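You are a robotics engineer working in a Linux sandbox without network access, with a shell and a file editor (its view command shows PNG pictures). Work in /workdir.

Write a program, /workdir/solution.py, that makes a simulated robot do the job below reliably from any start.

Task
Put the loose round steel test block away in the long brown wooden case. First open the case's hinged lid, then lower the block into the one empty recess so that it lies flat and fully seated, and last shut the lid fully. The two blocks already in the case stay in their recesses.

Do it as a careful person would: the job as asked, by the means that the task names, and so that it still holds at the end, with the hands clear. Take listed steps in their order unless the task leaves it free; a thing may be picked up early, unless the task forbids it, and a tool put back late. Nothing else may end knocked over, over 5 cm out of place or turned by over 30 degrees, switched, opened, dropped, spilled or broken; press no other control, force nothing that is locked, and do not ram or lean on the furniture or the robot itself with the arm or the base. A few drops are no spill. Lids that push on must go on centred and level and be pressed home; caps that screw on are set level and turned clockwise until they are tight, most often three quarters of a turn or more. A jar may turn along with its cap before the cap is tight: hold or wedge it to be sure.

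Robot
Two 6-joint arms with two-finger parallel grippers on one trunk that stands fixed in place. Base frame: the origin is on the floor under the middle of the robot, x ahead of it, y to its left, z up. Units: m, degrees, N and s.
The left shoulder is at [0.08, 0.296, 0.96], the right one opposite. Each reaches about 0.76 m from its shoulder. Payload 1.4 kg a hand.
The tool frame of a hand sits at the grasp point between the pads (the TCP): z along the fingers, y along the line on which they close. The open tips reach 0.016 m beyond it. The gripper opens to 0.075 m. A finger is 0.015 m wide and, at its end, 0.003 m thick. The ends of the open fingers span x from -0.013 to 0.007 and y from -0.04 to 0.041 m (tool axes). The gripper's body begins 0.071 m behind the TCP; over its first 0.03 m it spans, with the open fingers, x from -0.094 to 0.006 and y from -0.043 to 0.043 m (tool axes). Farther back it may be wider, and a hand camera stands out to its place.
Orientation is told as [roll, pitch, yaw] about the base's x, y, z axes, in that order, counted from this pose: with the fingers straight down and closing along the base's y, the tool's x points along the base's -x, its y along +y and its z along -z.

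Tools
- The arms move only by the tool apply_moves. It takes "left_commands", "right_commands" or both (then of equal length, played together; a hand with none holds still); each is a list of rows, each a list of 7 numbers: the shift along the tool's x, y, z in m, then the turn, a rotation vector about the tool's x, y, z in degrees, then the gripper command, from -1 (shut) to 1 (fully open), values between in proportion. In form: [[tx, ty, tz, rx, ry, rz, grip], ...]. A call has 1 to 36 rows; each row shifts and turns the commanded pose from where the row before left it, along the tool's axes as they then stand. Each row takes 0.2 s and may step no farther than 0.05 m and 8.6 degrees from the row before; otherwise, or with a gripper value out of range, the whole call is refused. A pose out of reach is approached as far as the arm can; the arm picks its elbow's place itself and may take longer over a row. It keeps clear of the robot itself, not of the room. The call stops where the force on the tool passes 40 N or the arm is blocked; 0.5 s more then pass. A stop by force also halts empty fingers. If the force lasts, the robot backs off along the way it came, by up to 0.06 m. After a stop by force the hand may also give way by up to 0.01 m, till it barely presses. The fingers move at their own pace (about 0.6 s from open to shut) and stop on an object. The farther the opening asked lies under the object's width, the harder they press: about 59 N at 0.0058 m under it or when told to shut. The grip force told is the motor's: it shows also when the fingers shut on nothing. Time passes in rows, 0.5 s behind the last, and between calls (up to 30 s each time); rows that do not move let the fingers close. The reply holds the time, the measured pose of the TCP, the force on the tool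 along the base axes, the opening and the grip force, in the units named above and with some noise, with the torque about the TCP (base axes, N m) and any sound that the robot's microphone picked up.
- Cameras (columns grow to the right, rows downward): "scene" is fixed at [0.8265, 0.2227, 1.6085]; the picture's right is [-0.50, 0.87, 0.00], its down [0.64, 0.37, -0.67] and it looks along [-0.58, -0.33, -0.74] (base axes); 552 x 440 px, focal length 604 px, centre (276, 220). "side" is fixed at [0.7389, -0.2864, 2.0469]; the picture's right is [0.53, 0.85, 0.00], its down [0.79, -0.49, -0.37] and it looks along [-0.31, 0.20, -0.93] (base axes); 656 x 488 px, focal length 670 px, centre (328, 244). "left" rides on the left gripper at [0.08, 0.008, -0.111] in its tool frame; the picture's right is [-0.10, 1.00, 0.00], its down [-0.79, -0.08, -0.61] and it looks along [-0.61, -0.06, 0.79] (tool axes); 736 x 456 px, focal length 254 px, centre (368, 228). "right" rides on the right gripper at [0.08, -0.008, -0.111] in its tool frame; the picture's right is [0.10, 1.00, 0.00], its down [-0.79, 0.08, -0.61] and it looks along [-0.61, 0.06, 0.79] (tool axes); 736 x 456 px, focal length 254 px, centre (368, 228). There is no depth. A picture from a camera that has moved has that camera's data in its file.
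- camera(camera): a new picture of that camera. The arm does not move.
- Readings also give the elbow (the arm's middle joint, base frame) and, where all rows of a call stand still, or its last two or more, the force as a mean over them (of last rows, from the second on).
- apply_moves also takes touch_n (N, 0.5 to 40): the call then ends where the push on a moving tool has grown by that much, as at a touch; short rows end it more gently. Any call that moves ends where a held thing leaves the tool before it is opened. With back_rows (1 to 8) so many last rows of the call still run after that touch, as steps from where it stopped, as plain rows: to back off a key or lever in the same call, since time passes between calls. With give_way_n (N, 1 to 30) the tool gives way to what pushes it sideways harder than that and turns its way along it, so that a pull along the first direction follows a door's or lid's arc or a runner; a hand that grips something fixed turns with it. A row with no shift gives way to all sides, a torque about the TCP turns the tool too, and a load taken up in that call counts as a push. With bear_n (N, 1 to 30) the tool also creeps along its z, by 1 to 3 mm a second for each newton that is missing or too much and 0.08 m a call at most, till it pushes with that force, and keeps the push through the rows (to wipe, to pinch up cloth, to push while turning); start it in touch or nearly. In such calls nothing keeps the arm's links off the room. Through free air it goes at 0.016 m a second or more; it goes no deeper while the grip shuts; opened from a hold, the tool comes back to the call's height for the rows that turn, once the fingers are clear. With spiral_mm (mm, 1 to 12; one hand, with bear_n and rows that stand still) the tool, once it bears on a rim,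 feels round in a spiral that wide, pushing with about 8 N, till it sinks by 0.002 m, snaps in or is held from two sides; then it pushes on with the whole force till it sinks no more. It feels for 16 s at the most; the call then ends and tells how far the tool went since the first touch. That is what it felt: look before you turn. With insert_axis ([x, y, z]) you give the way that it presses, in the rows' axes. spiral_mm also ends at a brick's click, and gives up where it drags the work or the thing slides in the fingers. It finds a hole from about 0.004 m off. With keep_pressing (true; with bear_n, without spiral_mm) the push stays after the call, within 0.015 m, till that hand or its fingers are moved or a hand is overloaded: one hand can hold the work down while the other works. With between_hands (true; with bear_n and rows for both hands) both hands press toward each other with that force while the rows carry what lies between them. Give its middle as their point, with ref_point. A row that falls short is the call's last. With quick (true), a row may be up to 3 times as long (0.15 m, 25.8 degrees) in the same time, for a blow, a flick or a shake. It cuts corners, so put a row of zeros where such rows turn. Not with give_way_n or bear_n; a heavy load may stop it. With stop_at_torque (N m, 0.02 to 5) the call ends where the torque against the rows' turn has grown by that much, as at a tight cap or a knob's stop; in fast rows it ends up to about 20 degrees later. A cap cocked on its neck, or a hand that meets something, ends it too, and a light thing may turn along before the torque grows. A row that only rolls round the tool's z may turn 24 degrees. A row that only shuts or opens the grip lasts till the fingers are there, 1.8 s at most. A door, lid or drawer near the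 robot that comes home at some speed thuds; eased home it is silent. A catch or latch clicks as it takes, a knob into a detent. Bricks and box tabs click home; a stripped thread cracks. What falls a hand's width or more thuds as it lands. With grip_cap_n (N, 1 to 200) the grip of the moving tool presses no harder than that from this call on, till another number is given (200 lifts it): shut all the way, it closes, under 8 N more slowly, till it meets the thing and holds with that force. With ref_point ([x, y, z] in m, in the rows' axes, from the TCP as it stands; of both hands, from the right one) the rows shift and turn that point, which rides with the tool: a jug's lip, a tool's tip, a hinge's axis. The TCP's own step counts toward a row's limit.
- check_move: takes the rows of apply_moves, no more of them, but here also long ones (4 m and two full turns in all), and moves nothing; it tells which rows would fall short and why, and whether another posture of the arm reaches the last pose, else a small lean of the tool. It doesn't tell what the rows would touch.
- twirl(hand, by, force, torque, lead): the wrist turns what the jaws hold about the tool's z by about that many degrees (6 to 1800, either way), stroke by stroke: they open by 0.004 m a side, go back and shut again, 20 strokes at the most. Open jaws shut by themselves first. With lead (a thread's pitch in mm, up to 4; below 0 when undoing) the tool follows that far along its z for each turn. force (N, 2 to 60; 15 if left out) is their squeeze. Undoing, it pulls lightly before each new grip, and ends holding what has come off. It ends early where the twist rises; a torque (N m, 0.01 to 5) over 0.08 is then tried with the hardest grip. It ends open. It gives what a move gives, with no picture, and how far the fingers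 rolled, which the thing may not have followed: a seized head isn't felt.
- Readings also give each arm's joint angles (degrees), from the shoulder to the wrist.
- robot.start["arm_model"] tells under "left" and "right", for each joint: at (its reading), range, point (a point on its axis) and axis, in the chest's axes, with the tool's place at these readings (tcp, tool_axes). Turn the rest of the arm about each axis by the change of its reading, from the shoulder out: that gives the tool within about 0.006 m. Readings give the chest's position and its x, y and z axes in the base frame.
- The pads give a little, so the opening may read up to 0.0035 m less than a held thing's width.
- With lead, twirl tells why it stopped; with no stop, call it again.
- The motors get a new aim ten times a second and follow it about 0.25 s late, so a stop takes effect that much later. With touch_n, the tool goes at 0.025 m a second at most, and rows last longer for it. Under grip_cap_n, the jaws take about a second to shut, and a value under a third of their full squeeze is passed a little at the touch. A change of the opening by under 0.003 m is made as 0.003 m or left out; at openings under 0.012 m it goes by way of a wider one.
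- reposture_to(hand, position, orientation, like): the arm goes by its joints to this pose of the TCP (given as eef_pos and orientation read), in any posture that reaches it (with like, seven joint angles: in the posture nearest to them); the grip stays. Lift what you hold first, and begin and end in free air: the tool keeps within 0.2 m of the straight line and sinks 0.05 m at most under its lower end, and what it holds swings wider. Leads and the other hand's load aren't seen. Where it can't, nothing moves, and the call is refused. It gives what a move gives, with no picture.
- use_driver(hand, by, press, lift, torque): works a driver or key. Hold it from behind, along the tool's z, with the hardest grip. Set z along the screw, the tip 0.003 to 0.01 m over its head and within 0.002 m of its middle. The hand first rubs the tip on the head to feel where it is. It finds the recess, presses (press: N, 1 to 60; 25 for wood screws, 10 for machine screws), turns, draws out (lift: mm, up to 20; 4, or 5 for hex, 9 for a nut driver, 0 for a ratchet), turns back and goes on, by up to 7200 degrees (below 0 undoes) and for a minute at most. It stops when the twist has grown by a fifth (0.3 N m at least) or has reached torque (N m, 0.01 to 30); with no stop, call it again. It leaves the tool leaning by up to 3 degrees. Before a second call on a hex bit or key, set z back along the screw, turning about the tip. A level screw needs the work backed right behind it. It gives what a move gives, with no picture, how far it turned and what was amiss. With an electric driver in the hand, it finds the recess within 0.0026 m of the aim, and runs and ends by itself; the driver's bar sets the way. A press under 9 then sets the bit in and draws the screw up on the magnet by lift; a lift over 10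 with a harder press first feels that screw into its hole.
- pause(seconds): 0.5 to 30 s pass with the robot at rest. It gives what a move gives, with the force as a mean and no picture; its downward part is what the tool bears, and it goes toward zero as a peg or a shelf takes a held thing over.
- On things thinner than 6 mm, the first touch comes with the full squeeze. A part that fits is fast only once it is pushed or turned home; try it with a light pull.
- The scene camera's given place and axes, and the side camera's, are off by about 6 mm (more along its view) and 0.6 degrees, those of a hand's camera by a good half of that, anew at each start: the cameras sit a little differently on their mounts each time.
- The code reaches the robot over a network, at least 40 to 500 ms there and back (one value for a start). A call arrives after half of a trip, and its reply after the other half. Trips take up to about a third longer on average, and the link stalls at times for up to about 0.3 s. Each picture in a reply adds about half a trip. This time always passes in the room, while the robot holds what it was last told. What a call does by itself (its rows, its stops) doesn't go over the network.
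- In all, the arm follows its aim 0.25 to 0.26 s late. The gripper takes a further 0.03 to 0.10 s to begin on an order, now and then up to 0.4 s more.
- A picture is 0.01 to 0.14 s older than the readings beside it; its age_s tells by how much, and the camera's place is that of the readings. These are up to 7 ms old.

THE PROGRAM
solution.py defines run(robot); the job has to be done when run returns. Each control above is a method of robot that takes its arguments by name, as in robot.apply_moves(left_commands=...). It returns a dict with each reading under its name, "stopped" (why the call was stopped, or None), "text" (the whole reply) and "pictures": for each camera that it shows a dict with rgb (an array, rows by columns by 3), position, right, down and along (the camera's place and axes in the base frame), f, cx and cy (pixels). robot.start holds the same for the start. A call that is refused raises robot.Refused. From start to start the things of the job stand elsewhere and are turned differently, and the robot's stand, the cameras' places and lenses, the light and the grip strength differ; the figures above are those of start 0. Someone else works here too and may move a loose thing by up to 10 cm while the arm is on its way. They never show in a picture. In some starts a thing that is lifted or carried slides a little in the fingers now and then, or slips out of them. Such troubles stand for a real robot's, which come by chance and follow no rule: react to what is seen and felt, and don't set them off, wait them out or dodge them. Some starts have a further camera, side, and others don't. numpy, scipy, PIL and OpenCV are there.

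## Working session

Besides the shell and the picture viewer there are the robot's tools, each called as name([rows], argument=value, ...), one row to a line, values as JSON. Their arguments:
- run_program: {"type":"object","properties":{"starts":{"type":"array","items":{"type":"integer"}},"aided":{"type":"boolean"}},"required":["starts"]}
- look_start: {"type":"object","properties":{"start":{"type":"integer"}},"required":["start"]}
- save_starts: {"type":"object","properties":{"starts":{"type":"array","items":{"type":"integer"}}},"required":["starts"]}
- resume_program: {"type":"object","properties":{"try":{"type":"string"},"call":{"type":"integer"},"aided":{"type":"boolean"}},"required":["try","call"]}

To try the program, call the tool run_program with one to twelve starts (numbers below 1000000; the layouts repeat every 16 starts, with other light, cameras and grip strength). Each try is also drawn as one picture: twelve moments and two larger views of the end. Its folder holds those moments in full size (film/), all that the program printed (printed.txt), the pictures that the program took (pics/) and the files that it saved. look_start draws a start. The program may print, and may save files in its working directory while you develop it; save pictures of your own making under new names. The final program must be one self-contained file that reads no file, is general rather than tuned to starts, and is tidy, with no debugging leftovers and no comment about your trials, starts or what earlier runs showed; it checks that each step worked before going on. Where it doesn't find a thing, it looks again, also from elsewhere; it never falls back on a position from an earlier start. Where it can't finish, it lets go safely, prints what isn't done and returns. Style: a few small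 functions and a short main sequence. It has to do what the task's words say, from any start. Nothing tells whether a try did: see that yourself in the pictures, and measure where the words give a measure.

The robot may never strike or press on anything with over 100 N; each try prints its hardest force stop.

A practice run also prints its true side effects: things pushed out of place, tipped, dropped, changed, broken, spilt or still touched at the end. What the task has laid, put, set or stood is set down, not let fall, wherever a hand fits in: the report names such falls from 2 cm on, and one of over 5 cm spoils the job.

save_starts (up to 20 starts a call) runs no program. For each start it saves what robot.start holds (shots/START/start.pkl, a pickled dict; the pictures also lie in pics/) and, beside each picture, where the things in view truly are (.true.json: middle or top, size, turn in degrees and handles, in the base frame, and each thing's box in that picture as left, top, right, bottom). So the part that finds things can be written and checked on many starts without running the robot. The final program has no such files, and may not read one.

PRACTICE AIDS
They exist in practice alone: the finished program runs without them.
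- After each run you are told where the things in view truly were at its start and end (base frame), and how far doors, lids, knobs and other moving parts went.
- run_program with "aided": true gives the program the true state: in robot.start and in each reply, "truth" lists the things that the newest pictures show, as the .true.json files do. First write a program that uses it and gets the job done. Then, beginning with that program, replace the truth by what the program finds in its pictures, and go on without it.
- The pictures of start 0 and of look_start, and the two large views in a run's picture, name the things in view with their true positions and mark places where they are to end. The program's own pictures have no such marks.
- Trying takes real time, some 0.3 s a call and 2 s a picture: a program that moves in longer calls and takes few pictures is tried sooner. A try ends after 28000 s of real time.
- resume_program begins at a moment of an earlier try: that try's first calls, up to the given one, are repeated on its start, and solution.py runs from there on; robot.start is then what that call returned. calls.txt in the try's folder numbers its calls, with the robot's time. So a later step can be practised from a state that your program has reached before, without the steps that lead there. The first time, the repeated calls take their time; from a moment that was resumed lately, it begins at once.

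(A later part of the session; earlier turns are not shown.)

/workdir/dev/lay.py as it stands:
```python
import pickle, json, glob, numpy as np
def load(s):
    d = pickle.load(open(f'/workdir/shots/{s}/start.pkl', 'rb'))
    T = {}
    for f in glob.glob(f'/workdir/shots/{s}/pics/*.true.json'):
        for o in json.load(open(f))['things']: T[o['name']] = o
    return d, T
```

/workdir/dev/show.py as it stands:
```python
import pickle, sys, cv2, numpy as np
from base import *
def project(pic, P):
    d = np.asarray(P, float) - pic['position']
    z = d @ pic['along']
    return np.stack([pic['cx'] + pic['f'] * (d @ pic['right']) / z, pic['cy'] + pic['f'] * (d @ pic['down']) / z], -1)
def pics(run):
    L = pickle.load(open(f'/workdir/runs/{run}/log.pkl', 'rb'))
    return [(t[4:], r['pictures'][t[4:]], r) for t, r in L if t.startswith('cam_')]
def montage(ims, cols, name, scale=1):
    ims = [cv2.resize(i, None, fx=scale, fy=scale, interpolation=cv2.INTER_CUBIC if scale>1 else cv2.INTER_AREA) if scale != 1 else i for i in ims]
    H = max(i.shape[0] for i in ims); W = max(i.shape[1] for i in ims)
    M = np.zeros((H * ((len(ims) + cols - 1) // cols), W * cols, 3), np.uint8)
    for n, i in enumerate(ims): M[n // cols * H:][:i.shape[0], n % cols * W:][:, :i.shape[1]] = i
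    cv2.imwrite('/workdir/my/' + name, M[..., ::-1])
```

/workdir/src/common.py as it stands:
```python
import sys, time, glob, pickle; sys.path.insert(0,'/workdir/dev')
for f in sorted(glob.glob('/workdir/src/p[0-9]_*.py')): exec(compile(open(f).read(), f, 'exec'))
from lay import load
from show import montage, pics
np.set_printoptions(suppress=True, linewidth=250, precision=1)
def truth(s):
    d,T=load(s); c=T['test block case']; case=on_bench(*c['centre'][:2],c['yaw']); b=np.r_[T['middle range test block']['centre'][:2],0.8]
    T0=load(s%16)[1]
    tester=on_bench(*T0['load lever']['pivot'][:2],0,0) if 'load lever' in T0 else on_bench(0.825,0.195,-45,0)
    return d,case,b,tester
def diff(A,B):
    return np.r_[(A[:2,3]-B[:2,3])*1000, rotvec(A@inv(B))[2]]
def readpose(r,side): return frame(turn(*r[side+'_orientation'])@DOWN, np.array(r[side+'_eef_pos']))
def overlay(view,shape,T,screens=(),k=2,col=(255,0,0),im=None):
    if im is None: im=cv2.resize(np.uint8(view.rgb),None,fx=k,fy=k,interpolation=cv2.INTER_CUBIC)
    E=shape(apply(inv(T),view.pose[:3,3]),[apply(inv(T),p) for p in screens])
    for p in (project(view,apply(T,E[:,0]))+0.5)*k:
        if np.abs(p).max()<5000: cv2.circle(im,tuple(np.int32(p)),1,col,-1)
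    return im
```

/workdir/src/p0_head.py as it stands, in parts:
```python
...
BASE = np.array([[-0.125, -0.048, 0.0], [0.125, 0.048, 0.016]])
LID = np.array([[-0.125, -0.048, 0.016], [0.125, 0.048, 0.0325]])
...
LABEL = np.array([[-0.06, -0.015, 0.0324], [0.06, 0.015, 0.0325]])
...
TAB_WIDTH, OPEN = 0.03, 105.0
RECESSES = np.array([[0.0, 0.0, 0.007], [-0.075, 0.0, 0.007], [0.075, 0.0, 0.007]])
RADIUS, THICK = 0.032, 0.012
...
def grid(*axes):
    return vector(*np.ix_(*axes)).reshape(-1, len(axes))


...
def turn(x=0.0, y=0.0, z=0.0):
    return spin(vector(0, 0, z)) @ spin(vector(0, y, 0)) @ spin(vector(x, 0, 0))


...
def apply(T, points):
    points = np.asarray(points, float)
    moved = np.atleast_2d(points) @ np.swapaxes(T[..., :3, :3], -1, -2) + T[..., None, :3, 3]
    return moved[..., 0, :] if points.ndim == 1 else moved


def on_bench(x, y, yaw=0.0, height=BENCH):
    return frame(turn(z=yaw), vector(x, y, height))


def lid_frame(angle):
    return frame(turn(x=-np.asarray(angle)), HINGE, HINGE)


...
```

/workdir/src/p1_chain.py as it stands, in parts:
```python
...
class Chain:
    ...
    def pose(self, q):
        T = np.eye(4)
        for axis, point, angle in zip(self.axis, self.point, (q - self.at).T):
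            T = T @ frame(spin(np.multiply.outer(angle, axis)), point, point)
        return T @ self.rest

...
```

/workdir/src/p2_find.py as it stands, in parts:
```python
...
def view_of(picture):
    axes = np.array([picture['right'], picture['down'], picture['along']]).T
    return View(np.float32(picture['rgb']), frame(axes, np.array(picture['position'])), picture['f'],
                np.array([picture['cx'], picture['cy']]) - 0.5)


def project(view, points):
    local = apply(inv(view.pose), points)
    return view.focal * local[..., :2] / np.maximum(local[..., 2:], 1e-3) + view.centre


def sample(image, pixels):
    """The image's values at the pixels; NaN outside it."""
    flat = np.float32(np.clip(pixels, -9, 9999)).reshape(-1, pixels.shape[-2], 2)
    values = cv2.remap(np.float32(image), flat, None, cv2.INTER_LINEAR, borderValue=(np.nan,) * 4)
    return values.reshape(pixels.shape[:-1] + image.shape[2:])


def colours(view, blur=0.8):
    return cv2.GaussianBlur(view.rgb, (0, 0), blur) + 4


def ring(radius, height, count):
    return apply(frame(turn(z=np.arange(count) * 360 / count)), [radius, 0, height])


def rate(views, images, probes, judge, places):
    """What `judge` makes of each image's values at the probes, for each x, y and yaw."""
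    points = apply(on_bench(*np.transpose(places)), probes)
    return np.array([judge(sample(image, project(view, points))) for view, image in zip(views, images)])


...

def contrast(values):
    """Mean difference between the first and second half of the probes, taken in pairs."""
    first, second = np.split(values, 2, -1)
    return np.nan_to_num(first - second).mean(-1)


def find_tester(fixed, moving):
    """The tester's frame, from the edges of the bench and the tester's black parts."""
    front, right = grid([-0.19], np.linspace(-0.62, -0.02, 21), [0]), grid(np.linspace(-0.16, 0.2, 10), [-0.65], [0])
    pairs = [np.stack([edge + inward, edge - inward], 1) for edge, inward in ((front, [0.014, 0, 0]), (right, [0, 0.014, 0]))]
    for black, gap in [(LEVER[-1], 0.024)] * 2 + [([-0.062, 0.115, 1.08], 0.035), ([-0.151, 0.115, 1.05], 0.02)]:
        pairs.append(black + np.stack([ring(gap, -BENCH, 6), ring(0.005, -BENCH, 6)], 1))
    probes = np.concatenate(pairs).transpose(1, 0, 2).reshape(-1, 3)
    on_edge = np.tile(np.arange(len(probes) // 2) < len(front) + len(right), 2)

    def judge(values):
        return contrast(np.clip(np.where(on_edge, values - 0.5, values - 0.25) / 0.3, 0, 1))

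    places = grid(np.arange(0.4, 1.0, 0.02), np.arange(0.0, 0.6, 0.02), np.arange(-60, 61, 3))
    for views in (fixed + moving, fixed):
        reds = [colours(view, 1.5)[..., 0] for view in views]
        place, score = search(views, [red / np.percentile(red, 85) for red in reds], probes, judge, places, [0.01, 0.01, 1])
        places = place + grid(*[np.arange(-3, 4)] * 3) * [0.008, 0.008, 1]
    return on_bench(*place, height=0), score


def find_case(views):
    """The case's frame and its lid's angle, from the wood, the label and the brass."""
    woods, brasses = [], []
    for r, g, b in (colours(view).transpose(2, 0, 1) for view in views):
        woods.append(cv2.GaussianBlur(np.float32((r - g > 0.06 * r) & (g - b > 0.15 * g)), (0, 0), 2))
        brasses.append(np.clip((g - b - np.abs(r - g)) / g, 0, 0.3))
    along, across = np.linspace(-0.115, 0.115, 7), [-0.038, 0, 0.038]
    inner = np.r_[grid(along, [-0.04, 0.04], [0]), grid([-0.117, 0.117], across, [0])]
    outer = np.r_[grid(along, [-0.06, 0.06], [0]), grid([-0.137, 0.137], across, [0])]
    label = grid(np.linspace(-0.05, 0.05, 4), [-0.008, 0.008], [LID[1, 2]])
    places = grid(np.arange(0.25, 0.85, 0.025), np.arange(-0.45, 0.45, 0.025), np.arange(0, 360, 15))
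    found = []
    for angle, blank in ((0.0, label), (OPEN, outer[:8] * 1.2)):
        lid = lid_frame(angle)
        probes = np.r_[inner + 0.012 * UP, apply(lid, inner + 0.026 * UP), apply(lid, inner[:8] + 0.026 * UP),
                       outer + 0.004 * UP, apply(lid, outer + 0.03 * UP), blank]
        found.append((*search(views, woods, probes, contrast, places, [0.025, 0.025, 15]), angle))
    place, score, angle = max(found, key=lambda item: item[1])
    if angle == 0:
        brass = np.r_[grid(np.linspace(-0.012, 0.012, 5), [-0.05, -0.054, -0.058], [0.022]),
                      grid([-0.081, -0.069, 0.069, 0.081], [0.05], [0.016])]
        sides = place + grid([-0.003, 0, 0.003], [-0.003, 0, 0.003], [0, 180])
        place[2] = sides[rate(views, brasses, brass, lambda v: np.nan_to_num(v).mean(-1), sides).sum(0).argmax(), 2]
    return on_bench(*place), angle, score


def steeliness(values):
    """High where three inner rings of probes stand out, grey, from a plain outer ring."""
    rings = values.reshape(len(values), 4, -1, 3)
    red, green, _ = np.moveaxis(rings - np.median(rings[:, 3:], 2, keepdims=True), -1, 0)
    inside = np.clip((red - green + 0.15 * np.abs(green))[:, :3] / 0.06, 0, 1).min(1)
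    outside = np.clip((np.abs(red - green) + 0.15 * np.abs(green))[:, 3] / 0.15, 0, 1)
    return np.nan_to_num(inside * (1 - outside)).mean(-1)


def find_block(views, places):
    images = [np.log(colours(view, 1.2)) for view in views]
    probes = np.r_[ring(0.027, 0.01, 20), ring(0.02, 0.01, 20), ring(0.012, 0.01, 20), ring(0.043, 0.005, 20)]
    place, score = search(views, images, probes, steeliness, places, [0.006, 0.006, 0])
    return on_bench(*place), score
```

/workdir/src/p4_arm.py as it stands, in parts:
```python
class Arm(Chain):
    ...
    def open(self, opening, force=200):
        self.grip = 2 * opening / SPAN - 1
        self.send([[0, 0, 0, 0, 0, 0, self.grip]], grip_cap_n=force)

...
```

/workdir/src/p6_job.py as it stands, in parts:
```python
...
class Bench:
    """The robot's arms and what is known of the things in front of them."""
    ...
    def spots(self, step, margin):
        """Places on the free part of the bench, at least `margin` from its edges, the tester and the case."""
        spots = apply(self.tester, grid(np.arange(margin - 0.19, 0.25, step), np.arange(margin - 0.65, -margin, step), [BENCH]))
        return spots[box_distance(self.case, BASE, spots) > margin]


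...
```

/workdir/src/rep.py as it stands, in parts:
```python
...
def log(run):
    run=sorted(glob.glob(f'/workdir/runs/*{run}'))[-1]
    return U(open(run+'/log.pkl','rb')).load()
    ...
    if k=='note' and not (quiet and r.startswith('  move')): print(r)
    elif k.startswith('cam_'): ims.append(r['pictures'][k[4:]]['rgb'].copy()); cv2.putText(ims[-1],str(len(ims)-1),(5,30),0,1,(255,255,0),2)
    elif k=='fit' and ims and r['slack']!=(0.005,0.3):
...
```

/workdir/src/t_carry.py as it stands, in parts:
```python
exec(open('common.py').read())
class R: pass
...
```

```bash
cd /workdir/src; for s in 0 2 3 4 5 7 9 10 13 14; do echo -n "$s: "; python3 rep.py 018_start$s q | grep -E "find_case|find_block" | head -5 | sed 's/find_//' | tr -s ' ' | tr '\n' '|'; echo; done
cat > t_m.py <<'E'
exec(open('common.py').read())
from rep import log
ims=[]
for s in (0,2,3,4,5,7,9,10,13,14):
    L=log(f'018_start{s}')
    for n in ('scene','side'):
        P=[r['pictures'][n]['rgb'] for k,r in L if k=='cam_'+n]
        if P: ims.append(P[1].copy()); cv2.putText(ims[-1],f'{s}{n}',(5,30),0,1,(255,255,0),2)
montage(ims,6,'rep.png',0.5)
E
python3 t_m.py
```

```text
0: case [ 435. -201.7 -4.5] 0.0 0.85|case [ 441.7 -201.7 174.5] 0.0 0.64|case [ 442.5 -200. 174. ] 0.0 0.66|case [ 442.5 -200. 174. ] 0.0 0.66|case [ 442.5 -200. 174. ] 0.0 0.66|
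2: case [ 485. -143.3 130. ] 0.0 0.74|case [ 494.2 -134.2 128.5] 105.0 0.7|block [584.2 133.8 0. ] 0.79|case [ 494.2 -134.2 128.5] 105.0 0.7|block [ 461.3 -241.1 0. ] 0.5|
3: case [ 488.3 -11.7 -103.5] 0.0 0.72|case [ 487.5 -13.3 -102.5] 105.0 0.5|block [353.5 -39. 0. ] 0.9|case [ 487.5 -13.3 -102.5] 105.0 0.5|block [381.6 -48.5 0. ] 0.69|
4: case [590. 167.5 -70. ] 0.0 0.85|case [594.2 169.2 -69.5] 0.0 0.54|case [594.2 169.2 -69.5] 0.0 0.55|case [594.2 169.2 -69.5] 0.0 0.55|case [594.2 169.2 -69.5] 0.0 0.54|
5: case [ 635. 10. -143.5] 0.0 0.91|case [ 639.2 8.3 -142.5] 105.0 0.7|block [445.6 -46.3 0. ] 0.94|case [ 639.2 8.3 -142.5] 105.0 0.7|block [452. -40.6 0. ] 0.94|
7: case [ 420.8 -197.5 -3.5] 0.0 0.94|case [ 420.8 -193.3 -4.5] 0.0 0.58|case [ 420.8 -193.3 -4. ] 0.0 0.58|case [ 420.8 -193.3 -4.5] 0.0 0.58|case [ 420.8 -193.3 -4.5] 0.0 0.58|
9: case [ 530.8 -147.5 -0. ] 0.0 0.96|case [ 520.8 -144.2 1. ] 0.0 0.51|case [ 523.3 -144.2 1. ] 0.0 0.52|case [ 529.2 -144.2 0. ] 105.0 0.51|block [428. 20.2 0. ] 0.8|
10: case [ 545.8 -111.7 24. ] 0.0 0.67|case [ 542.5 -107.5 23.5] 105.0 0.71|block [367.3 124.6 0. ] 0.59|case [ 540. -108.3 23. ] 105.0 0.71|block [367.3 124.6 0. ] 0.59|
13: case [525.8 -83.3 -6. ] 0.0 0.86|case [526.7 -76.7 -4.5] 0.0 0.49|case [525. -83.3 -6. ] 105.0 0.48|block [440.8 60.2 0. ] 0.61|case [525. -82.5 -5.5] 105.0 0.46|
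14: case [506.7 -45.8 176.5] 0.0 0.96|case [504.2 -47.5 177.5] 0.0 0.65|case [504.2 -47.5 177.5] 0.0 0.65|case [504.2 -47.5 177.5] 0.0 0.65|case [504.2 -47.5 177.5] 0.0 0.65|
```

View /workdir/my/rep.png

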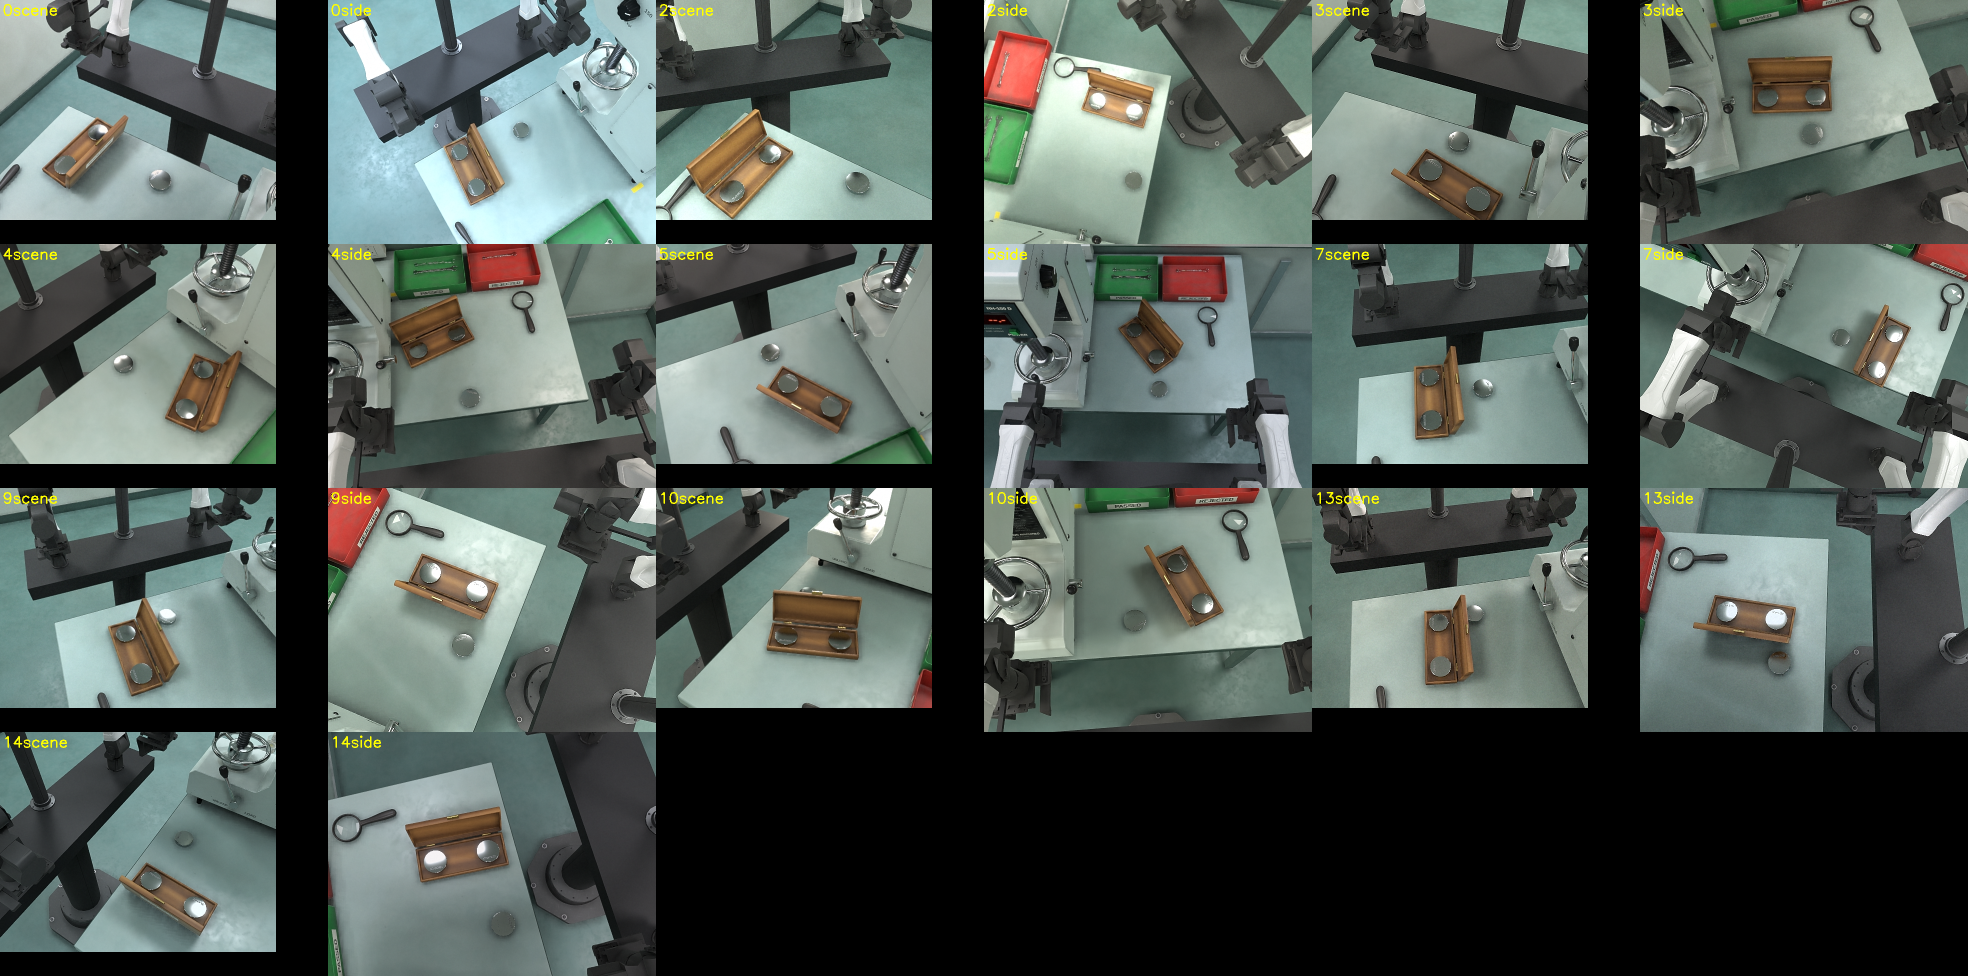

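```bash
cd /workdir/src; cp p2_find.py ../dev/p2_old.py; python3 - <<'E'
s=open('p2_find.py').read()
a=s.index('def rate('); b=s.index('def contrast')
s=s[:a]+'''def rater(views, images, probes, judge):
    """Rates places (x, y, yaw) by what `judge` makes of each image's values at the probes."""
    def rate(places):
        points = apply(on_bench(*np.transpose(places)), probes)
        return np.array([judge(sample(image, project(view, points))) for view, image in zip(views, images)])
    return rate


def search(rate, places, steps):
    """The x, y and yaw that rate best, and their rating in the picture that shows them best."""
    around = np.unique(grid(*[[-1, 0, 1]] * 3) * steps, axis=0)
    for shrink in (2, 3, 5, 8, 15, 15):
        scores = np.hstack([rate(some) for some in np.array_split(places, len(places) // 4000 + 1)])
        order = np.argsort(scores.sum(0))[-8:]
        best, places = places[order[-1]], (places[order, None] + around / shrink).reshape(-1, 3)
    return best, scores[:, order[-1]].max()


'''+s[b:]
s=s.replace("search(views, [red / np.percentile(red, 85) for red in reds], probes, judge, places, [0.01, 0.01, 1])","search(rater(views, [red / np.percentile(red, 85) for red in reds], probes, judge), places, [0.02, 0.02, 2])")
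a=s.index('def find_case'); b=s.index('def steeliness')
s=s[:a]+'''def wood_overlap(view, wood, angle, places):
    """How well the wood of the case, drawn at each place, covers the wood in the picture."""
    cases, lid = on_bench(*places.T), lid_frame(angle)
    parts = [(grid(*BASE.T), 1), *((recess + ring(RADIUS, THICK, 10), 0) for recess in RECESSES[1:]),
             (apply(lid, grid(*LID.T)), 1), (apply(lid, grid(*LABEL.T)), 0)]
    corners = [np.int32(np.clip(project(view, apply(cases, points)), -999, 1999) * 8) for points, _ in parts]
    label_shows = apply(inv(cases @ lid), view.pose[:3, 3])[:, 2] > LID[1, 2]
    wood, scores = np.uint8(wood[::2, ::2]), []
    for i in range(len(places)):
        drawn = np.zeros_like(wood)
        for pixels, (_, shade) in zip(corners, parts if label_shows[i] else parts[:-1]):
            cv2.fillConvexPoly(drawn, cv2.convexHull(pixels[i]), shade, shift=4)
        scores.append(2 * cv2.countNonZero(drawn & wood) - cv2.countNonZero(drawn))
    return np.array(scores) / max(wood.sum(), 500)


def find_case(views):
    """The case's frame, its lid's angle and the rating; the brass tells the front of the shut case."""
    woods, brasses = [], []
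    for r, g, b in (colours(view).transpose(2, 0, 1) for view in views):
        woods.append((r - g > 0.06 * r) & (g - b > 0.15 * g))
        brasses.append(np.clip((g - b - np.abs(r - g)) / g, 0, 0.3))
    places = grid(np.arange(0.25, 0.85, 0.025), np.arange(-0.45, 0.45, 0.025), np.arange(0, 360, 20))
    wooden = rater(views, woods, ring(0.04, 0.02, 8), lambda values: np.nan_to_num(values).mean(-1))(places).max(0)
    places, found = places[np.argsort(wooden)[-1200:]], []
    for angle in (0.0, OPEN):
        def rate(some):
            return np.array([wood_overlap(view, wood, angle, some) for view, wood in zip(views, woods)])
        place, score = search(rate, places, [0.025, 0.025, 20])
        found.append((rate(place[None]).sum(), place, angle, score))
    _, place, angle, score = max(found, key=lambda item: item[0])
    if angle == 0:
        brass = np.r_[grid(np.linspace(-0.012, 0.012, 5), [-0.05, -0.054, -0.058], [0.022]),
                      grid([-0.081, -0.069, 0.069, 0.081], [0.05], [0.016])]
        sides = place + grid(*[np.linspace(-0.006, 0.006, 5)] * 2, [0, 180])
        shine = rater(views, brasses, brass, lambda values: np.nan_to_num(values).mean(-1))(sides)
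        place = sides[shine.reshape(len(views), -1, 2).max(1).sum(0).argmax()] + [0.006, 0.006, 0]
    DBG[:] = [found[0][0] / len(views), found[1][0] / len(views)] + (list(shine.reshape(len(views), -1, 2).max(1).sum(0)) if angle == 0 else [1, 0])
    return on_bench(*place), angle, score


DBG = []


'''+s[b:]
s=s.replace("search(views, images, probes, steeliness, places, [0.006, 0.006, 0])","search(rater(views, images, probes, steeliness), places, [0.006, 0.006, 0])")
open('p2_find.py','w').write(s)
E
cat > data.py <<'E'
exec(open('common.py').read())
from rep import log
def surveys(run):
    out=[]
    for k,r in log(run):
        if k=='cam_scene': out.append([view_of(r['pictures']['scene'])])
        if k=='cam_side': out[-1].append(view_of(r['pictures']['side']))
    return out
E
cat > t_case.py <<'E'
exec(open('data.py').read())
half=int(sys.argv[1]); items=[]
for s in (0,2,3,4,5,7,9,10,13,14):
    S=surveys(f'018_start{s}'); items+=[(s,0,S[0]),(s,OPEN,S[1])]
    if s in (3,5,9): items.append((s,OPEN,S[-1]))
for s in range(16,56):
    P=load(s)[0]['pictures']; items.append((s,0,[view_of(P[n]) for n in ('scene','side') if n in P]))
st=[]
for s,ang,V in items[half::2]:
    case=truth(s)[1]
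    for v in (V,V[:1]):
        t=time.time(); c,a,sc=find_case(v); d=diff(c,case)
        st.append([sc,abs(DBG[0]-DBG[1]),abs(DBG[2]-DBG[3]),norm(d[:2]),abs(d[2]),time.time()-t])
        if a!=ang or norm(d[:2])>22 or abs(d[2])>3 or st[-1][1]<0.12 or st[-1][2]<0.03 or sc<0.6: print(s,len(v),ang,a,d,round(sc,2),np.round(DBG,2).tolist())
np.set_printoptions(precision=2); print(np.percentile(st,[0,50,100],axis=0))
E
(python3 t_case.py 0 > o1.txt 2>&1 &  python3 t_case.py 1 > o2.txt 2>&1; wait); cat o1.txt o2.txt
```

```text
9 2 105.0 105.0 [11.1  4.2  0. ] 0.59 [0.05, 0.44, 1.0, 0.0]
21 1 0 0.0 [13.2 -4.2  0.3] 0.6 [0.6, 0.35, 0.07, 0.1]
31 1 0 0.0 [-8.5  7.2  0.3] 0.55 [0.55, 0.37, 0.22, 0.06]
39 1 0 0.0 [ 9.5 -0.7  0.7] 0.6 [0.6, 0.1, 0.07, 0.21]
51 1 0 0.0 [2.4 2.5 0.2] 0.92 [0.92, 0.55, 0.12, 0.14]
[[ 0.55  0.19  0.02  1.91  0.    0.14]
 [ 0.86  0.52  0.18  8.44  0.58  0.22]
 [ 0.95  0.8   1.   20.57  2.33  0.3 ]]
[[ 0.64  0.2   0.08  1.04  0.    0.14]
 [ 0.88  0.59  0.24  7.55  0.33  0.22]
 [ 0.95  0.79  1.   20.57  2.5   0.3 ]]
```

```bash
cd /workdir/src; cat > t_blk.py <<'E'
exec(open('data.py').read())
half=int(sys.argv[1]); items=[]
for s in (0,2,3,4,5,7,9,10,13,14):
    S=surveys(f'018_start{s}'); items+=[(s,0,S[0]),(s,OPEN,S[1])]
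for s in range(16,56):
    P=load(s)[0]['pictures']; items.append((s,0,[view_of(P[n]) for n in ('scene','side') if n in P]))
class W: pass
def rim(values):
    a,b=np.split(values,2,-2)
    return np.clip(np.nan_to_num(norm(a-b,axis=-1))/0.3,0,1)
res=[]
for s,ang,V in items[half::2]:
    d,case,b,tester=truth(s); w=W(); w.case,w.tester=case,tester
    places=Bench.spots(w,0.003,0.015)*[1,1,0]
    near=norm(places[:,:2]-b[:2],axis=1)
    for i,v in enumerate(V):
        im=np.log(colours(v,1.2)); im2=np.log(colours(v,0.8))
        A=rater([v],[im],np.r_[ring(0.027,0.01,20),ring(0.02,0.01,20),ring(0.012,0.01,20),ring(0.043,0.005,20)],steeliness)
        B=rater([v],[im2],np.r_[ring(0.028,0.012,24),ring(0.036,0.012,24)],lambda x:rim(x).mean(-1))
        a=np.hstack([A(p)[0] for p in np.array_split(places,10)]); bb=np.hstack([B(p)[0] for p in np.array_split(places,10)])
        res.append([s,ang,i]+[f(m) for m in (a,bb,np.sqrt(a*bb)) for f in (lambda m:m[near<0.025].max(),lambda m:m[near>0.06].max())])
np.save(f'/workdir/my/blk{half}.npy',res)
E
(python3 t_blk.py 0 > o1.txt 2>&1 &  python3 t_blk.py 1 > o2.txt 2>&1; wait); cat o1.txt o2.txt; python3 -c "
import numpy as np; np.set_printoptions(precision=2,suppress=True)
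R=np.r_[np.load('/workdir/my/blk0.npy'),np.load('/workdir/my/blk1.npy')]
print(np.percentile(R[:,3:],[5,25,50,90,100],axis=0)); print(R[(R[:,7]<R[:,8]+0.15)|(R[:,3]<R[:,4]+0.1)])"
```

```text
[[0.59 0.46 0.75 0.53 0.67 0.44]
 [0.8  0.53 0.87 0.65 0.81 0.5 ]
 [0.88 0.57 0.91 0.83 0.87 0.59]
 [0.94 0.67 0.99 1.   0.94 0.77]
 [0.96 0.75 1.   1.   0.97 0.81]]
[[  3.     0.     1.     0.7    0.57   0.83   1.     0.74   0.72]
 [  4.     0.     1.     0.71   0.58   0.87   1.     0.77   0.74]
 [  5.     0.     1.     0.95   0.67   0.87   1.     0.9    0.78]
 [ 10.     0.     1.     0.86   0.54   0.78   0.99   0.79   0.71]
 [ 16.     0.     1.     0.77   0.65   0.73   1.     0.71   0.77]
 [ 18.     0.     1.     0.81   0.65   0.85   1.     0.78   0.76]
 [ 26.     0.     0.     0.74   0.65   0.9    0.51   0.79   0.52]
 [ 26.     0.     1.     0.86   0.53   0.77   1.     0.79   0.7 ]
 [ 30.     0.     0.     0.75   0.69   0.81   1.     0.75   0.75]
 [ 38.     0.     0.     0.76   0.55   0.96   1.     0.83   0.7 ]
 [ 40.     0.     1.     0.49   0.68   0.84   1.     0.62   0.79]
 [ 42.     0.     1.     0.64   0.59   0.83   1.     0.7    0.73]
 [ 44.     0.     1.     0.89   0.75   0.87   1.     0.86   0.77]
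 [ 46.     0.     1.     0.77   0.61   0.91   0.95   0.82   0.67]
 [ 48.     0.     1.     0.69   0.63   0.78   1.     0.71   0.76]
 [ 50.     0.     1.     0.96   0.62   0.72   0.98   0.81   0.76]
 [ 54.     0.     1.     0.78   0.66   0.89   1.     0.81   0.81]
 [  3.   105.     1.     0.69   0.6    0.84   1.     0.74   0.74]
 [  4.   105.     1.     0.74   0.6    0.88   1.     0.78   0.74]
 [  5.   105.     1.     0.96   0.69   0.88   1.     0.92   0.79]
 [  9.   105.     0.     0.5    0.59   0.93   0.82   0.52   0.53]
 [ 10.   105.     0.     0.32   0.6    0.84   0.78   0.45   0.53]
 [ 10.   105.     1.     0.66   0.53   0.72   1.     0.67   0.71]
 [ 13.   105.     0.     0.36   0.51   0.89   0.87   0.4    0.49]
 [ 23.     0.     1.     0.91   0.68   0.94   1.     0.93   0.8 ]
 [ 27.     0.     1.     0.6    0.71   0.79   0.89   0.67   0.62]
 [ 29.     0.     1.     0.42   0.7    0.69   0.84   0.5    0.61]
 [ 33.     0.     1.     0.96   0.71   0.86   1.     0.9    0.76]
 [ 39.     0.     1.     0.91   0.59   0.88   1.     0.87   0.74]
 [ 45.     0.     1.     0.54   0.7    0.76   0.9    0.61   0.59]
 [ 47.     0.     1.     0.9    0.69   0.91   1.     0.9    0.81]
 [ 51.     0.     1.     0.88   0.62   0.75   1.     0.8    0.71]]
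```

```bash
cd /workdir/src; cat > t_blk2.py <<'E'
exec(open('data.py').read())
items=[]
for s in (3,5,9,10,13,2): items+=[(s,surveys(f'018_start{s}')[1])]
for s in (16,27,29,30,40,42,44,45): P=load(s)[0]['pictures']; items.append((s,[view_of(P[n]) for n in ('scene','side') if n in P]))
class W: pass
ims=[];ims2=[]
for s,V in items:
    d,case,b,tester=truth(s); w=W(); w.case,w.tester=case,tester
    places=Bench.spots(w,0.003,0.015)*[1,1,0]
    near=norm(places[:,:2]-b[:2],axis=1)
    for i,v in enumerate(V):
        A=rater([v],[np.log(colours(v,1.2))],np.r_[ring(0.027,0.01,20),ring(0.02,0.01,20),ring(0.012,0.01,20),ring(0.043,0.005,20)],steeliness)
        a=np.hstack([A(p)[0] for p in np.array_split(places,10)])
        for m,out in ((near<0.025,ims),(near>0.06,ims2)):
            p=places[m][a[m].argmax()]; px=project(v,np.array([p+[0,0,.81]]))[0]
            im=cv2.resize(cv2.getRectSubPix(np.uint8(v.rgb),(76,76),tuple(map(float,px))),(130,130)); cv2.putText(im,f'{s}.{i} {a[m].max():.2f}',(2,14),0,.5,(255,0,0),1); out.append(im)
montage(ims+ims2,14,'rep.png',1)
E
python3 t_blk2.py
```

```text
(no output)
```

View /workdir/my/rep.png

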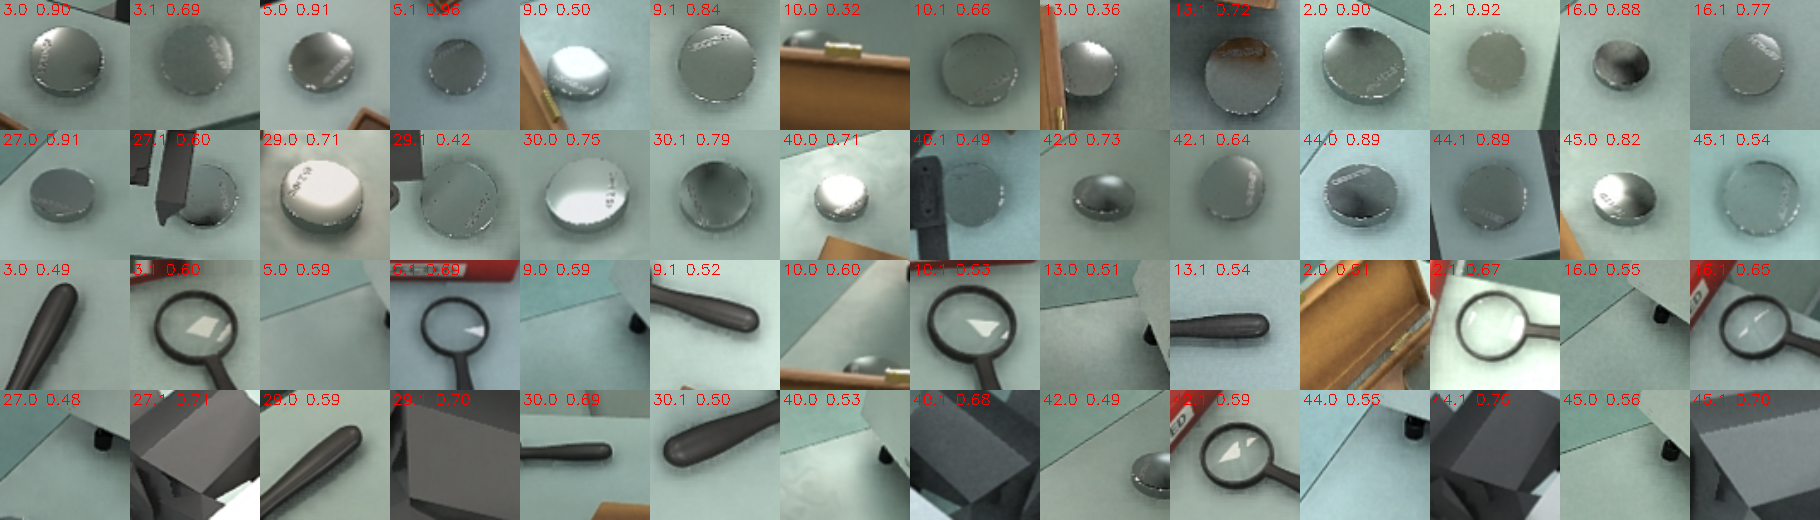

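```bash
cd /workdir/src; cat > t_blk.py <<'E'
exec(open('data.py').read())
half=int(sys.argv[1]); items=[]
for s in (0,2,3,4,5,7,9,10,13,14):
    S=surveys(f'018_start{s}'); items+=[(s,0,S[0]),(s,OPEN,S[1])]
for s in range(16,56):
    P=load(s)[0]['pictures']; items.append((s,0,[view_of(P[n]) for n in ('scene','side') if n in P]))
class W: pass
N=24
probes=np.concatenate([ring(r,0.012,N) for r in (0.029,0.0315,0.034)]+[ring(0.0315,0.012,N)@turn(z=a) for a in (-4.5,4.5)]+[ring(r,0.012,N) for r in (0.024,0.036,0.044)])
def feats(values):
    v=values.reshape(len(values),8,N,3)
    rad=np.ptp(v[:,:3],axis=1).max(-1); tan=np.abs(v[:,3]-v[:,4]).max(-1)
    black=np.minimum(v[:,5,:,1],v[:,7,:,1])-np.minimum(v[:,2,:,1],v[:,6,:,1])
    out=[]
    for e in (np.clip((rad-tan-0.02)/0.06,0,1),np.clip((rad-0.5*tan-0.03)/0.06,0,1),np.clip((rad-tan)/(rad+0.05)*2,0,1)):
        out.append(np.nan_to_num(e*(black<0.45)).mean(-1))
    return np.array(out)
res=[]
for s,ang,V in items[half::2]:
    d,case,b,tester=truth(s); w=W(); w.case,w.tester=case,tester
    places=Bench.spots(w,0.002,0.015)*[1,1,0]
    near=norm(places[:,:2]-b[:2],axis=1)
    for i,v in enumerate(V):
        B=rater([v],[np.log(colours(v,0.7))],probes,feats)
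        M=np.hstack([B(p)[0] for p in np.array_split(places,20)])
        res.append([s,ang,i]+[f(m) for m in M for f in (lambda m:m[near<0.025].max(),lambda m:m[near>0.06].max())])
np.save(f'/workdir/my/blk{half}.npy',res)
E
time (python3 t_blk.py 0 > o1.txt 2>&1 &  python3 t_blk.py 1 > o2.txt 2>&1; wait); cat o1.txt o2.txt; cat > t_m.py <<'E'
import numpy as np; np.set_printoptions(precision=2,suppress=True)
R=np.r_[np.load('/workdir/my/blk0.npy'),np.load('/workdir/my/blk1.npy')]
print(np.percentile(R[:,3:],[0,5,25,50,90,100],axis=0)); print(np.percentile(R[:,3::2]-R[:,4::2],[0,5,25,50],axis=0)); print(R[(R[:,7]<R[:,8]+0.12)][:12])
E
python3 t_m.py
```

```text
[[0.57 0.36 0.68 0.39 0.57 0.44]
 [0.73 0.38 0.79 0.43 0.78 0.46]
 [0.82 0.46 0.89 0.52 0.84 0.54]
 [0.88 0.62 0.94 0.67 0.89 0.64]
 [0.98 0.74 1.   0.82 0.97 0.77]
 [1.   0.89 1.   0.91 1.   0.95]]
[[-0.12 -0.1  -0.08]
 [ 0.   -0.01  0.02]
 [ 0.15  0.13  0.14]
 [ 0.29  0.27  0.25]]
[[ 3.    0.    1.    0.77  0.71  0.8   0.76  0.78  0.73]
 [ 4.    0.    1.    0.78  0.71  0.86  0.72  0.81  0.79]
 [10.    0.    1.    0.8   0.74  0.9   0.79  0.84  0.77]
 [16.    0.    1.    0.75  0.81  0.79  0.82  0.86  0.86]
 [18.    0.    1.    0.82  0.7   0.9   0.74  0.84  0.76]
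 [20.    0.    1.    0.88  0.89  0.98  0.91  0.92  0.95]
 [30.    0.    1.    0.86  0.74  0.92  0.82  0.88  0.79]
 [38.    0.    0.    0.86  0.71  0.94  0.74  0.84  0.81]
 [40.    0.    1.    0.76  0.88  0.86  0.9   0.84  0.92]
 [42.    0.    1.    0.82  0.7   0.89  0.77  0.84  0.75]
 [46.    0.    1.    0.75  0.77  0.85  0.86  0.8   0.78]
 [48.    0.    1.    0.8   0.75  0.8   0.79  0.81  0.81]]
real	0m59.162s
user	1m42.835s
sys	0m12.481s
```

```bash
cd /workdir/src; cat > t_blk2.py <<'E'
exec(open('t_blk.py').read().split('res=[]')[0].replace('int(sys.argv[1])','0'))
ims=[]; np.set_printoptions(precision=1)
for s,ang,V in items:
  if s in (3,16,20,38,40,46,9,13,23,27) and (ang or s>15):
    d,case,b,tester=truth(s); w=W(); w.case,w.tester=case,tester
    places=Bench.spots(w,0.002,0.015)*[1,1,0]
    near=norm(places[:,:2]-b[:2],axis=1)
    for i,v in enumerate(V):
        im=np.log(colours(v,0.7)); B=rater([v],[im],probes,feats)
        a=np.hstack([B(p)[0] for p in np.array_split(places,20)])[2]; m=near>0.06
        p=places[m][a[m].argmax()]; px=project(v,np.array([p+[0,0,.812]]))[0]
        prof=[np.nanmedian(sample(im,project(v,p+ring(r,.812,24)))[:,1]) for r in np.arange(.022,.047,.002)]
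        if a[m].max()>0.75: print(s,i,np.array(prof))
        im=cv2.resize(cv2.getRectSubPix(np.uint8(v.rgb),(76,76),tuple(map(float,px))),(130,130)); cv2.putText(im,f'{s}.{i} {a[m].max():.2f}',(2,14),0,.5,(255,0,0),1); ims.append(im)
montage(ims,10,'rep.png',1)
E
python3 t_blk2.py
```

```text
16 1 [5.1 5.  5.  5.  4.9 4.9 4.7 4.4 4.  3.8 4.  4.4 4.7]
20 1 [5.3 5.3 5.2 5.2 5.2 5.2 5.1 4.8 4.4 4.3 4.7 5.  5.2]
23 1 [5.4 5.4 5.4 5.4 5.3 5.3 5.2 4.9 4.5 4.2 4.4 4.8 5.1]
38 0 [5.3 5.3 5.3 5.2 5.2 5.1 5.1 5.1 5.1 5.1 5.1 5.1 5.2]
40 1 [5.  5.  4.9 4.9 4.9 4.8 4.7 4.4 4.  4.  4.2 4.5 4.8]
46 1 [4.  4.  4.  4.1 4.1 4.2 4.2 4.5 4.9 5.1 5.3 5.3 5.3]
```

View /workdir/my/rep.png

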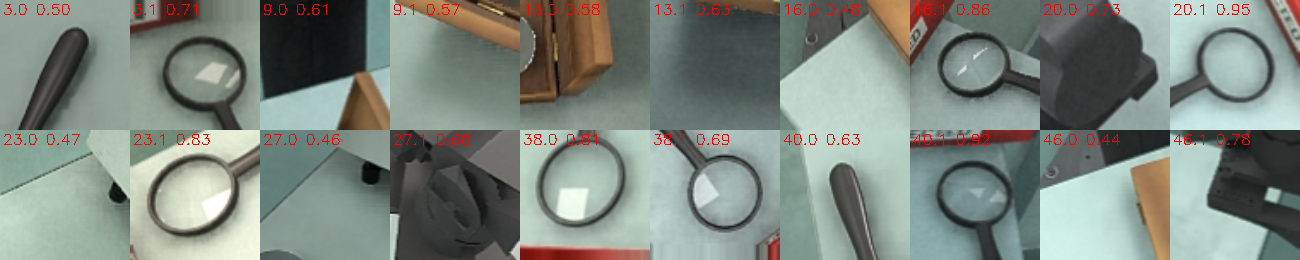

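```bash
cd /workdir/src; python3 - <<'E'
s=open('t_blk.py').read()
s=s.replace("for r in (0.024,0.036,0.044)])","for r in (0.024,0.04,0.05)])")
a=s.index("    black="); b=s.index("res=[]")
s=s[:a]+'''    black=np.minimum(v[:,5,:,1],v[:,7,:,1])-v[:,6,:,1]
    e=np.nan_to_num(np.clip((rad-tan-0.02)/0.06,0,1)*(black<0.3)).mean(-1)
    d=v[:,5]-v[:,7]
    so=np.nan_to_num(np.clip((np.abs(d[...,0]-d[...,1])+0.15*np.abs(d[...,1]))/0.06,0,1)).mean(-1)
    ring=(black>0.3).mean(-1)
    return np.array([e,e*(1-ring),np.sqrt(so)*e*(1-ring)])
'''+s[b:]
open('t_blk.py','w').write(s)
E
(python3 t_blk.py 0 > o1.txt 2>&1 &  python3 t_blk.py 1 > o2.txt 2>&1; wait); cat o1.txt o2.txt; python3 t_m.py
```

```text
[[0.57 0.36 0.57 0.36 0.56 0.27]
 [0.72 0.38 0.72 0.38 0.71 0.3 ]
 [0.82 0.47 0.81 0.45 0.8  0.39]
 [0.88 0.62 0.87 0.6  0.87 0.56]
 [0.99 0.74 0.99 0.71 0.99 0.66]
 [1.   0.8  1.   0.79 1.   0.72]]
[[-0.03 -0.03 -0.  ]
 [ 0.03  0.03  0.07]
 [ 0.14  0.18  0.22]
 [ 0.27  0.29  0.33]]
[[ 16.     0.     1.     0.75   0.71   0.75   0.65   0.74   0.64]
 [ 30.     0.     0.     0.76   0.76   0.76   0.68   0.75   0.66]
 [ 44.     0.     1.     0.8    0.74   0.8    0.71   0.79   0.67]
 [ 46.     0.     1.     0.75   0.77   0.75   0.77   0.74   0.7 ]
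 [ 48.     0.     1.     0.8    0.75   0.8    0.75   0.78   0.69]
 [  3.   105.     1.     0.72   0.74   0.72   0.69   0.71   0.66]
 [  9.   105.     0.     0.7    0.59   0.62   0.56   0.61   0.52]
 [ 10.   105.     0.     0.57   0.59   0.57   0.59   0.56   0.57]
 [ 27.     0.     1.     0.68   0.71   0.68   0.71   0.65   0.61]
 [ 29.     0.     1.     0.63   0.59   0.63   0.59   0.6    0.58]
 [ 31.     0.     0.     0.88   0.8    0.77   0.79   0.77   0.69]
 [ 45.     0.     1.     0.8    0.69   0.8    0.68   0.74   0.67]]
```

```bash
cd /workdir/src; python3 rep.py 018_start3 | sed -n '/plan_carry/,$p' | grep -v -E "find_|plan_route" | tail -32 | cut -c1-110; echo; python3 rep.py 018_start2 | sed -n '/plan_carry/,$p' | grep -v -E "find_" | head -22 | cut -c1-260;  python3 rep.py 018_start3 q >/dev/null
```

```text
  grip 0.0751 0.0
 fit#10 block 0.61 n141 [ -3.1 -13.3   3.5] [-0.1  4.8 -0.2]
  move 1 err [-0.2 -0.1 -0.2] [-0.5 -0.3  0. ] F [-1.8, -2.2, 1.8]
 fit#11 block 0.69 n162 [-1.   0.5 -2.6] [-0.3 -0.2 -0. ]
  move 1 err [0.4 0.6 0.1] [ 0.2  0.  -0.1] F [1.5, 2.9, 0.6]
 fit#12 block 0.67 n162 [-0.8  1.2 -2.1] [-0.5 -0.2  0. ]
  move 1 err [-0.1 -0.3 -0. ] [-0.1  0.1 -0. ] F [-2.8, -6.1, 0.7]
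  grip 0.0 39.4
  grip 0.0444 0.1
  move 1 err [0.4 1.1 2.1] [ 0.3 -0.5  0.1] F [0.1, 0.3, -2.2]
plan_carry right 0.91 [487.5 -13.3 807. ] tilt 45
  grip 0.0744 0.0
 fit#15 block 0.64 n150 [ 6.  -6.2 -4.8] [-0.8  0.4  0. ]
  move 3 err [ 1.   0.3 -0.9] [-0.1  0.1  0.2] F [-3.1, -3.2, 1.3]
 fit#16 block 0.71 n166 [-2.1  0.4 -1.3] [-0.4 -0.3 -0. ]
  move 2 err [-0.3  1.  -0.5] [0.  0.1 0. ] F [-1.6, -2.1, 0.5]
 fit#17 block 0.74 n163 [-0.6  1.5 -0.9] [-0.1 -0.1  0. ]
  move 0 err [ 0.4 -0.5  0.4] [ 0.1  0.2 -0. ] F [-1.6, -2.1, 0.5]
  grip 0.0633 52.3
  move 2 err [-1.3  1.2 -0.8] [ 0.1  0.4 -0. ] F [1.1, 1.0, -5.2]
 fit#18 case 0.65 n369 [ 6.6  5.1 -1.1] [-0.5 -1.6  1.5]
 fit#18 block 0.76 n135 [-1.2  0.4 -0.3] [-0.  -0.2  0. ]
  move 1 err [-0.6 -1.3 -0.3] [0.  0.2 0.1] F [-0.4, 0.4, -0.7]
 fit#19 case 0.66 n393 [ 0.6 -0.1 -0.6] [-0.1 -0.3 -0. ]
 fit#19 block 0.71 n134 [-0.4 -0.5  0.2] [-0.2 -0.  -0. ]
  move 1 err [-0.3  0.2 -0.3] [-0.1  0.1  0.2] F [0.0, 1.3, -0.6]
  move 4 err [0.6 0.7 0.3] [-0.1 -0.2  0. ] F [-2.7, -2.0, -1.8]
  grip 0.071 0.0
  move 2 err [-1.1 -1.8 -2.5] [-0.4  0.4 -0.2] F [1.1, 2.2, 2.6]
 fit#20 case 0.71 n402 [-1.1  0.5 -0.4] [-0.2  0.   0.1]
 fit#20 block 0.58 n159 [3.5 1.1 2.6] [0.3 0.3 0. ]
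  move 1 err [1.6 1.2 1.7] [ 0.4 -0.7  0.1] F [0.0, -0.1, -4.1]

plan_carry left 0.47 [ 494.2 -134.2  807. ] tilt 50
  grip 0.075 0.1
plan_route left [0.8 0.8 2.3]
 fit#10 block 0.74 n172 [ -1.5   4.3 -11.4] [0.9 3.5 0.2]
  move 1 err [ 1.  -0.2  0.4] [-0.1 -0.1 -0.4] F [-8.1, 1.9, 3.1]
 fit#11 block 0.77 n168 [-2.7  1.7 -1.2] [-0.7 -0.   0. ]
  move 1 err [-1.3  0.5 -0.4] [0.1 0.3 0.1] F [1.9, -1.5, 2.4]
 fit#12 block 0.92 n157 [0.1 2.3 0. ] [-0.4  0.1  0.1]
  move 1 err [-1.1 -0.9 -0.4] [ 0.   0.2 -0. ] F [-0.9, -0.1, 1.8]
  grip 0.063 52.4
  move 2 err [-0.6  1.7 -0.7] [0.1 0.4 0.3] F [4.2, -1.8, -5.3]
plan_route left [1.4 0.9 0.9]
 fit#13 case 0.74 n477 [-2.9 -2.2  6.1] [1.7 0.3 1.9]
 fit#13 block 0.56 n131 [1.3 0.2 0.4] [-0.1 -0.3  0. ]
  move 1 err [-0.  -1.3  0.1] [-0.3 -0.1 -0.2] F [1.2, -1.0, -3.1]
 fit#14 case 0.65 n461 [-0.8 -0.1  0.2] [ 0.2 -0.1  0. ]
 fit#14 block 0.49 n137 [ 0.   0.7 -4.1] [0.7 0.1 0. ]
  move 1 err [0.4 0.  0.9] [-0.2 -0.2 -0. ] F [2.6, -1.4, -1.7]
  move 4 err [0.1 0.  0.2] [-0.2 -0.1 -0.1] F [7.8, -4.7, -3.7]
   !! 118.4 None ["left hand out of reach, approached as far as the arm can: row 1 (row 1: the arm can't take that pose from this posture; short by 0.0 m and 6.0 degrees)"]
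   !! 120.5 None ['left hand out of reach, approached as far as the arm can: row 5 (row 5: the arm is stretched; short by 0.007 m and 0.0 degrees)']
  move 3 err [-3.9  3.6 -4.4] [0.5 0.3 0. ] F [-2.0, 1.6, -0.1]
```

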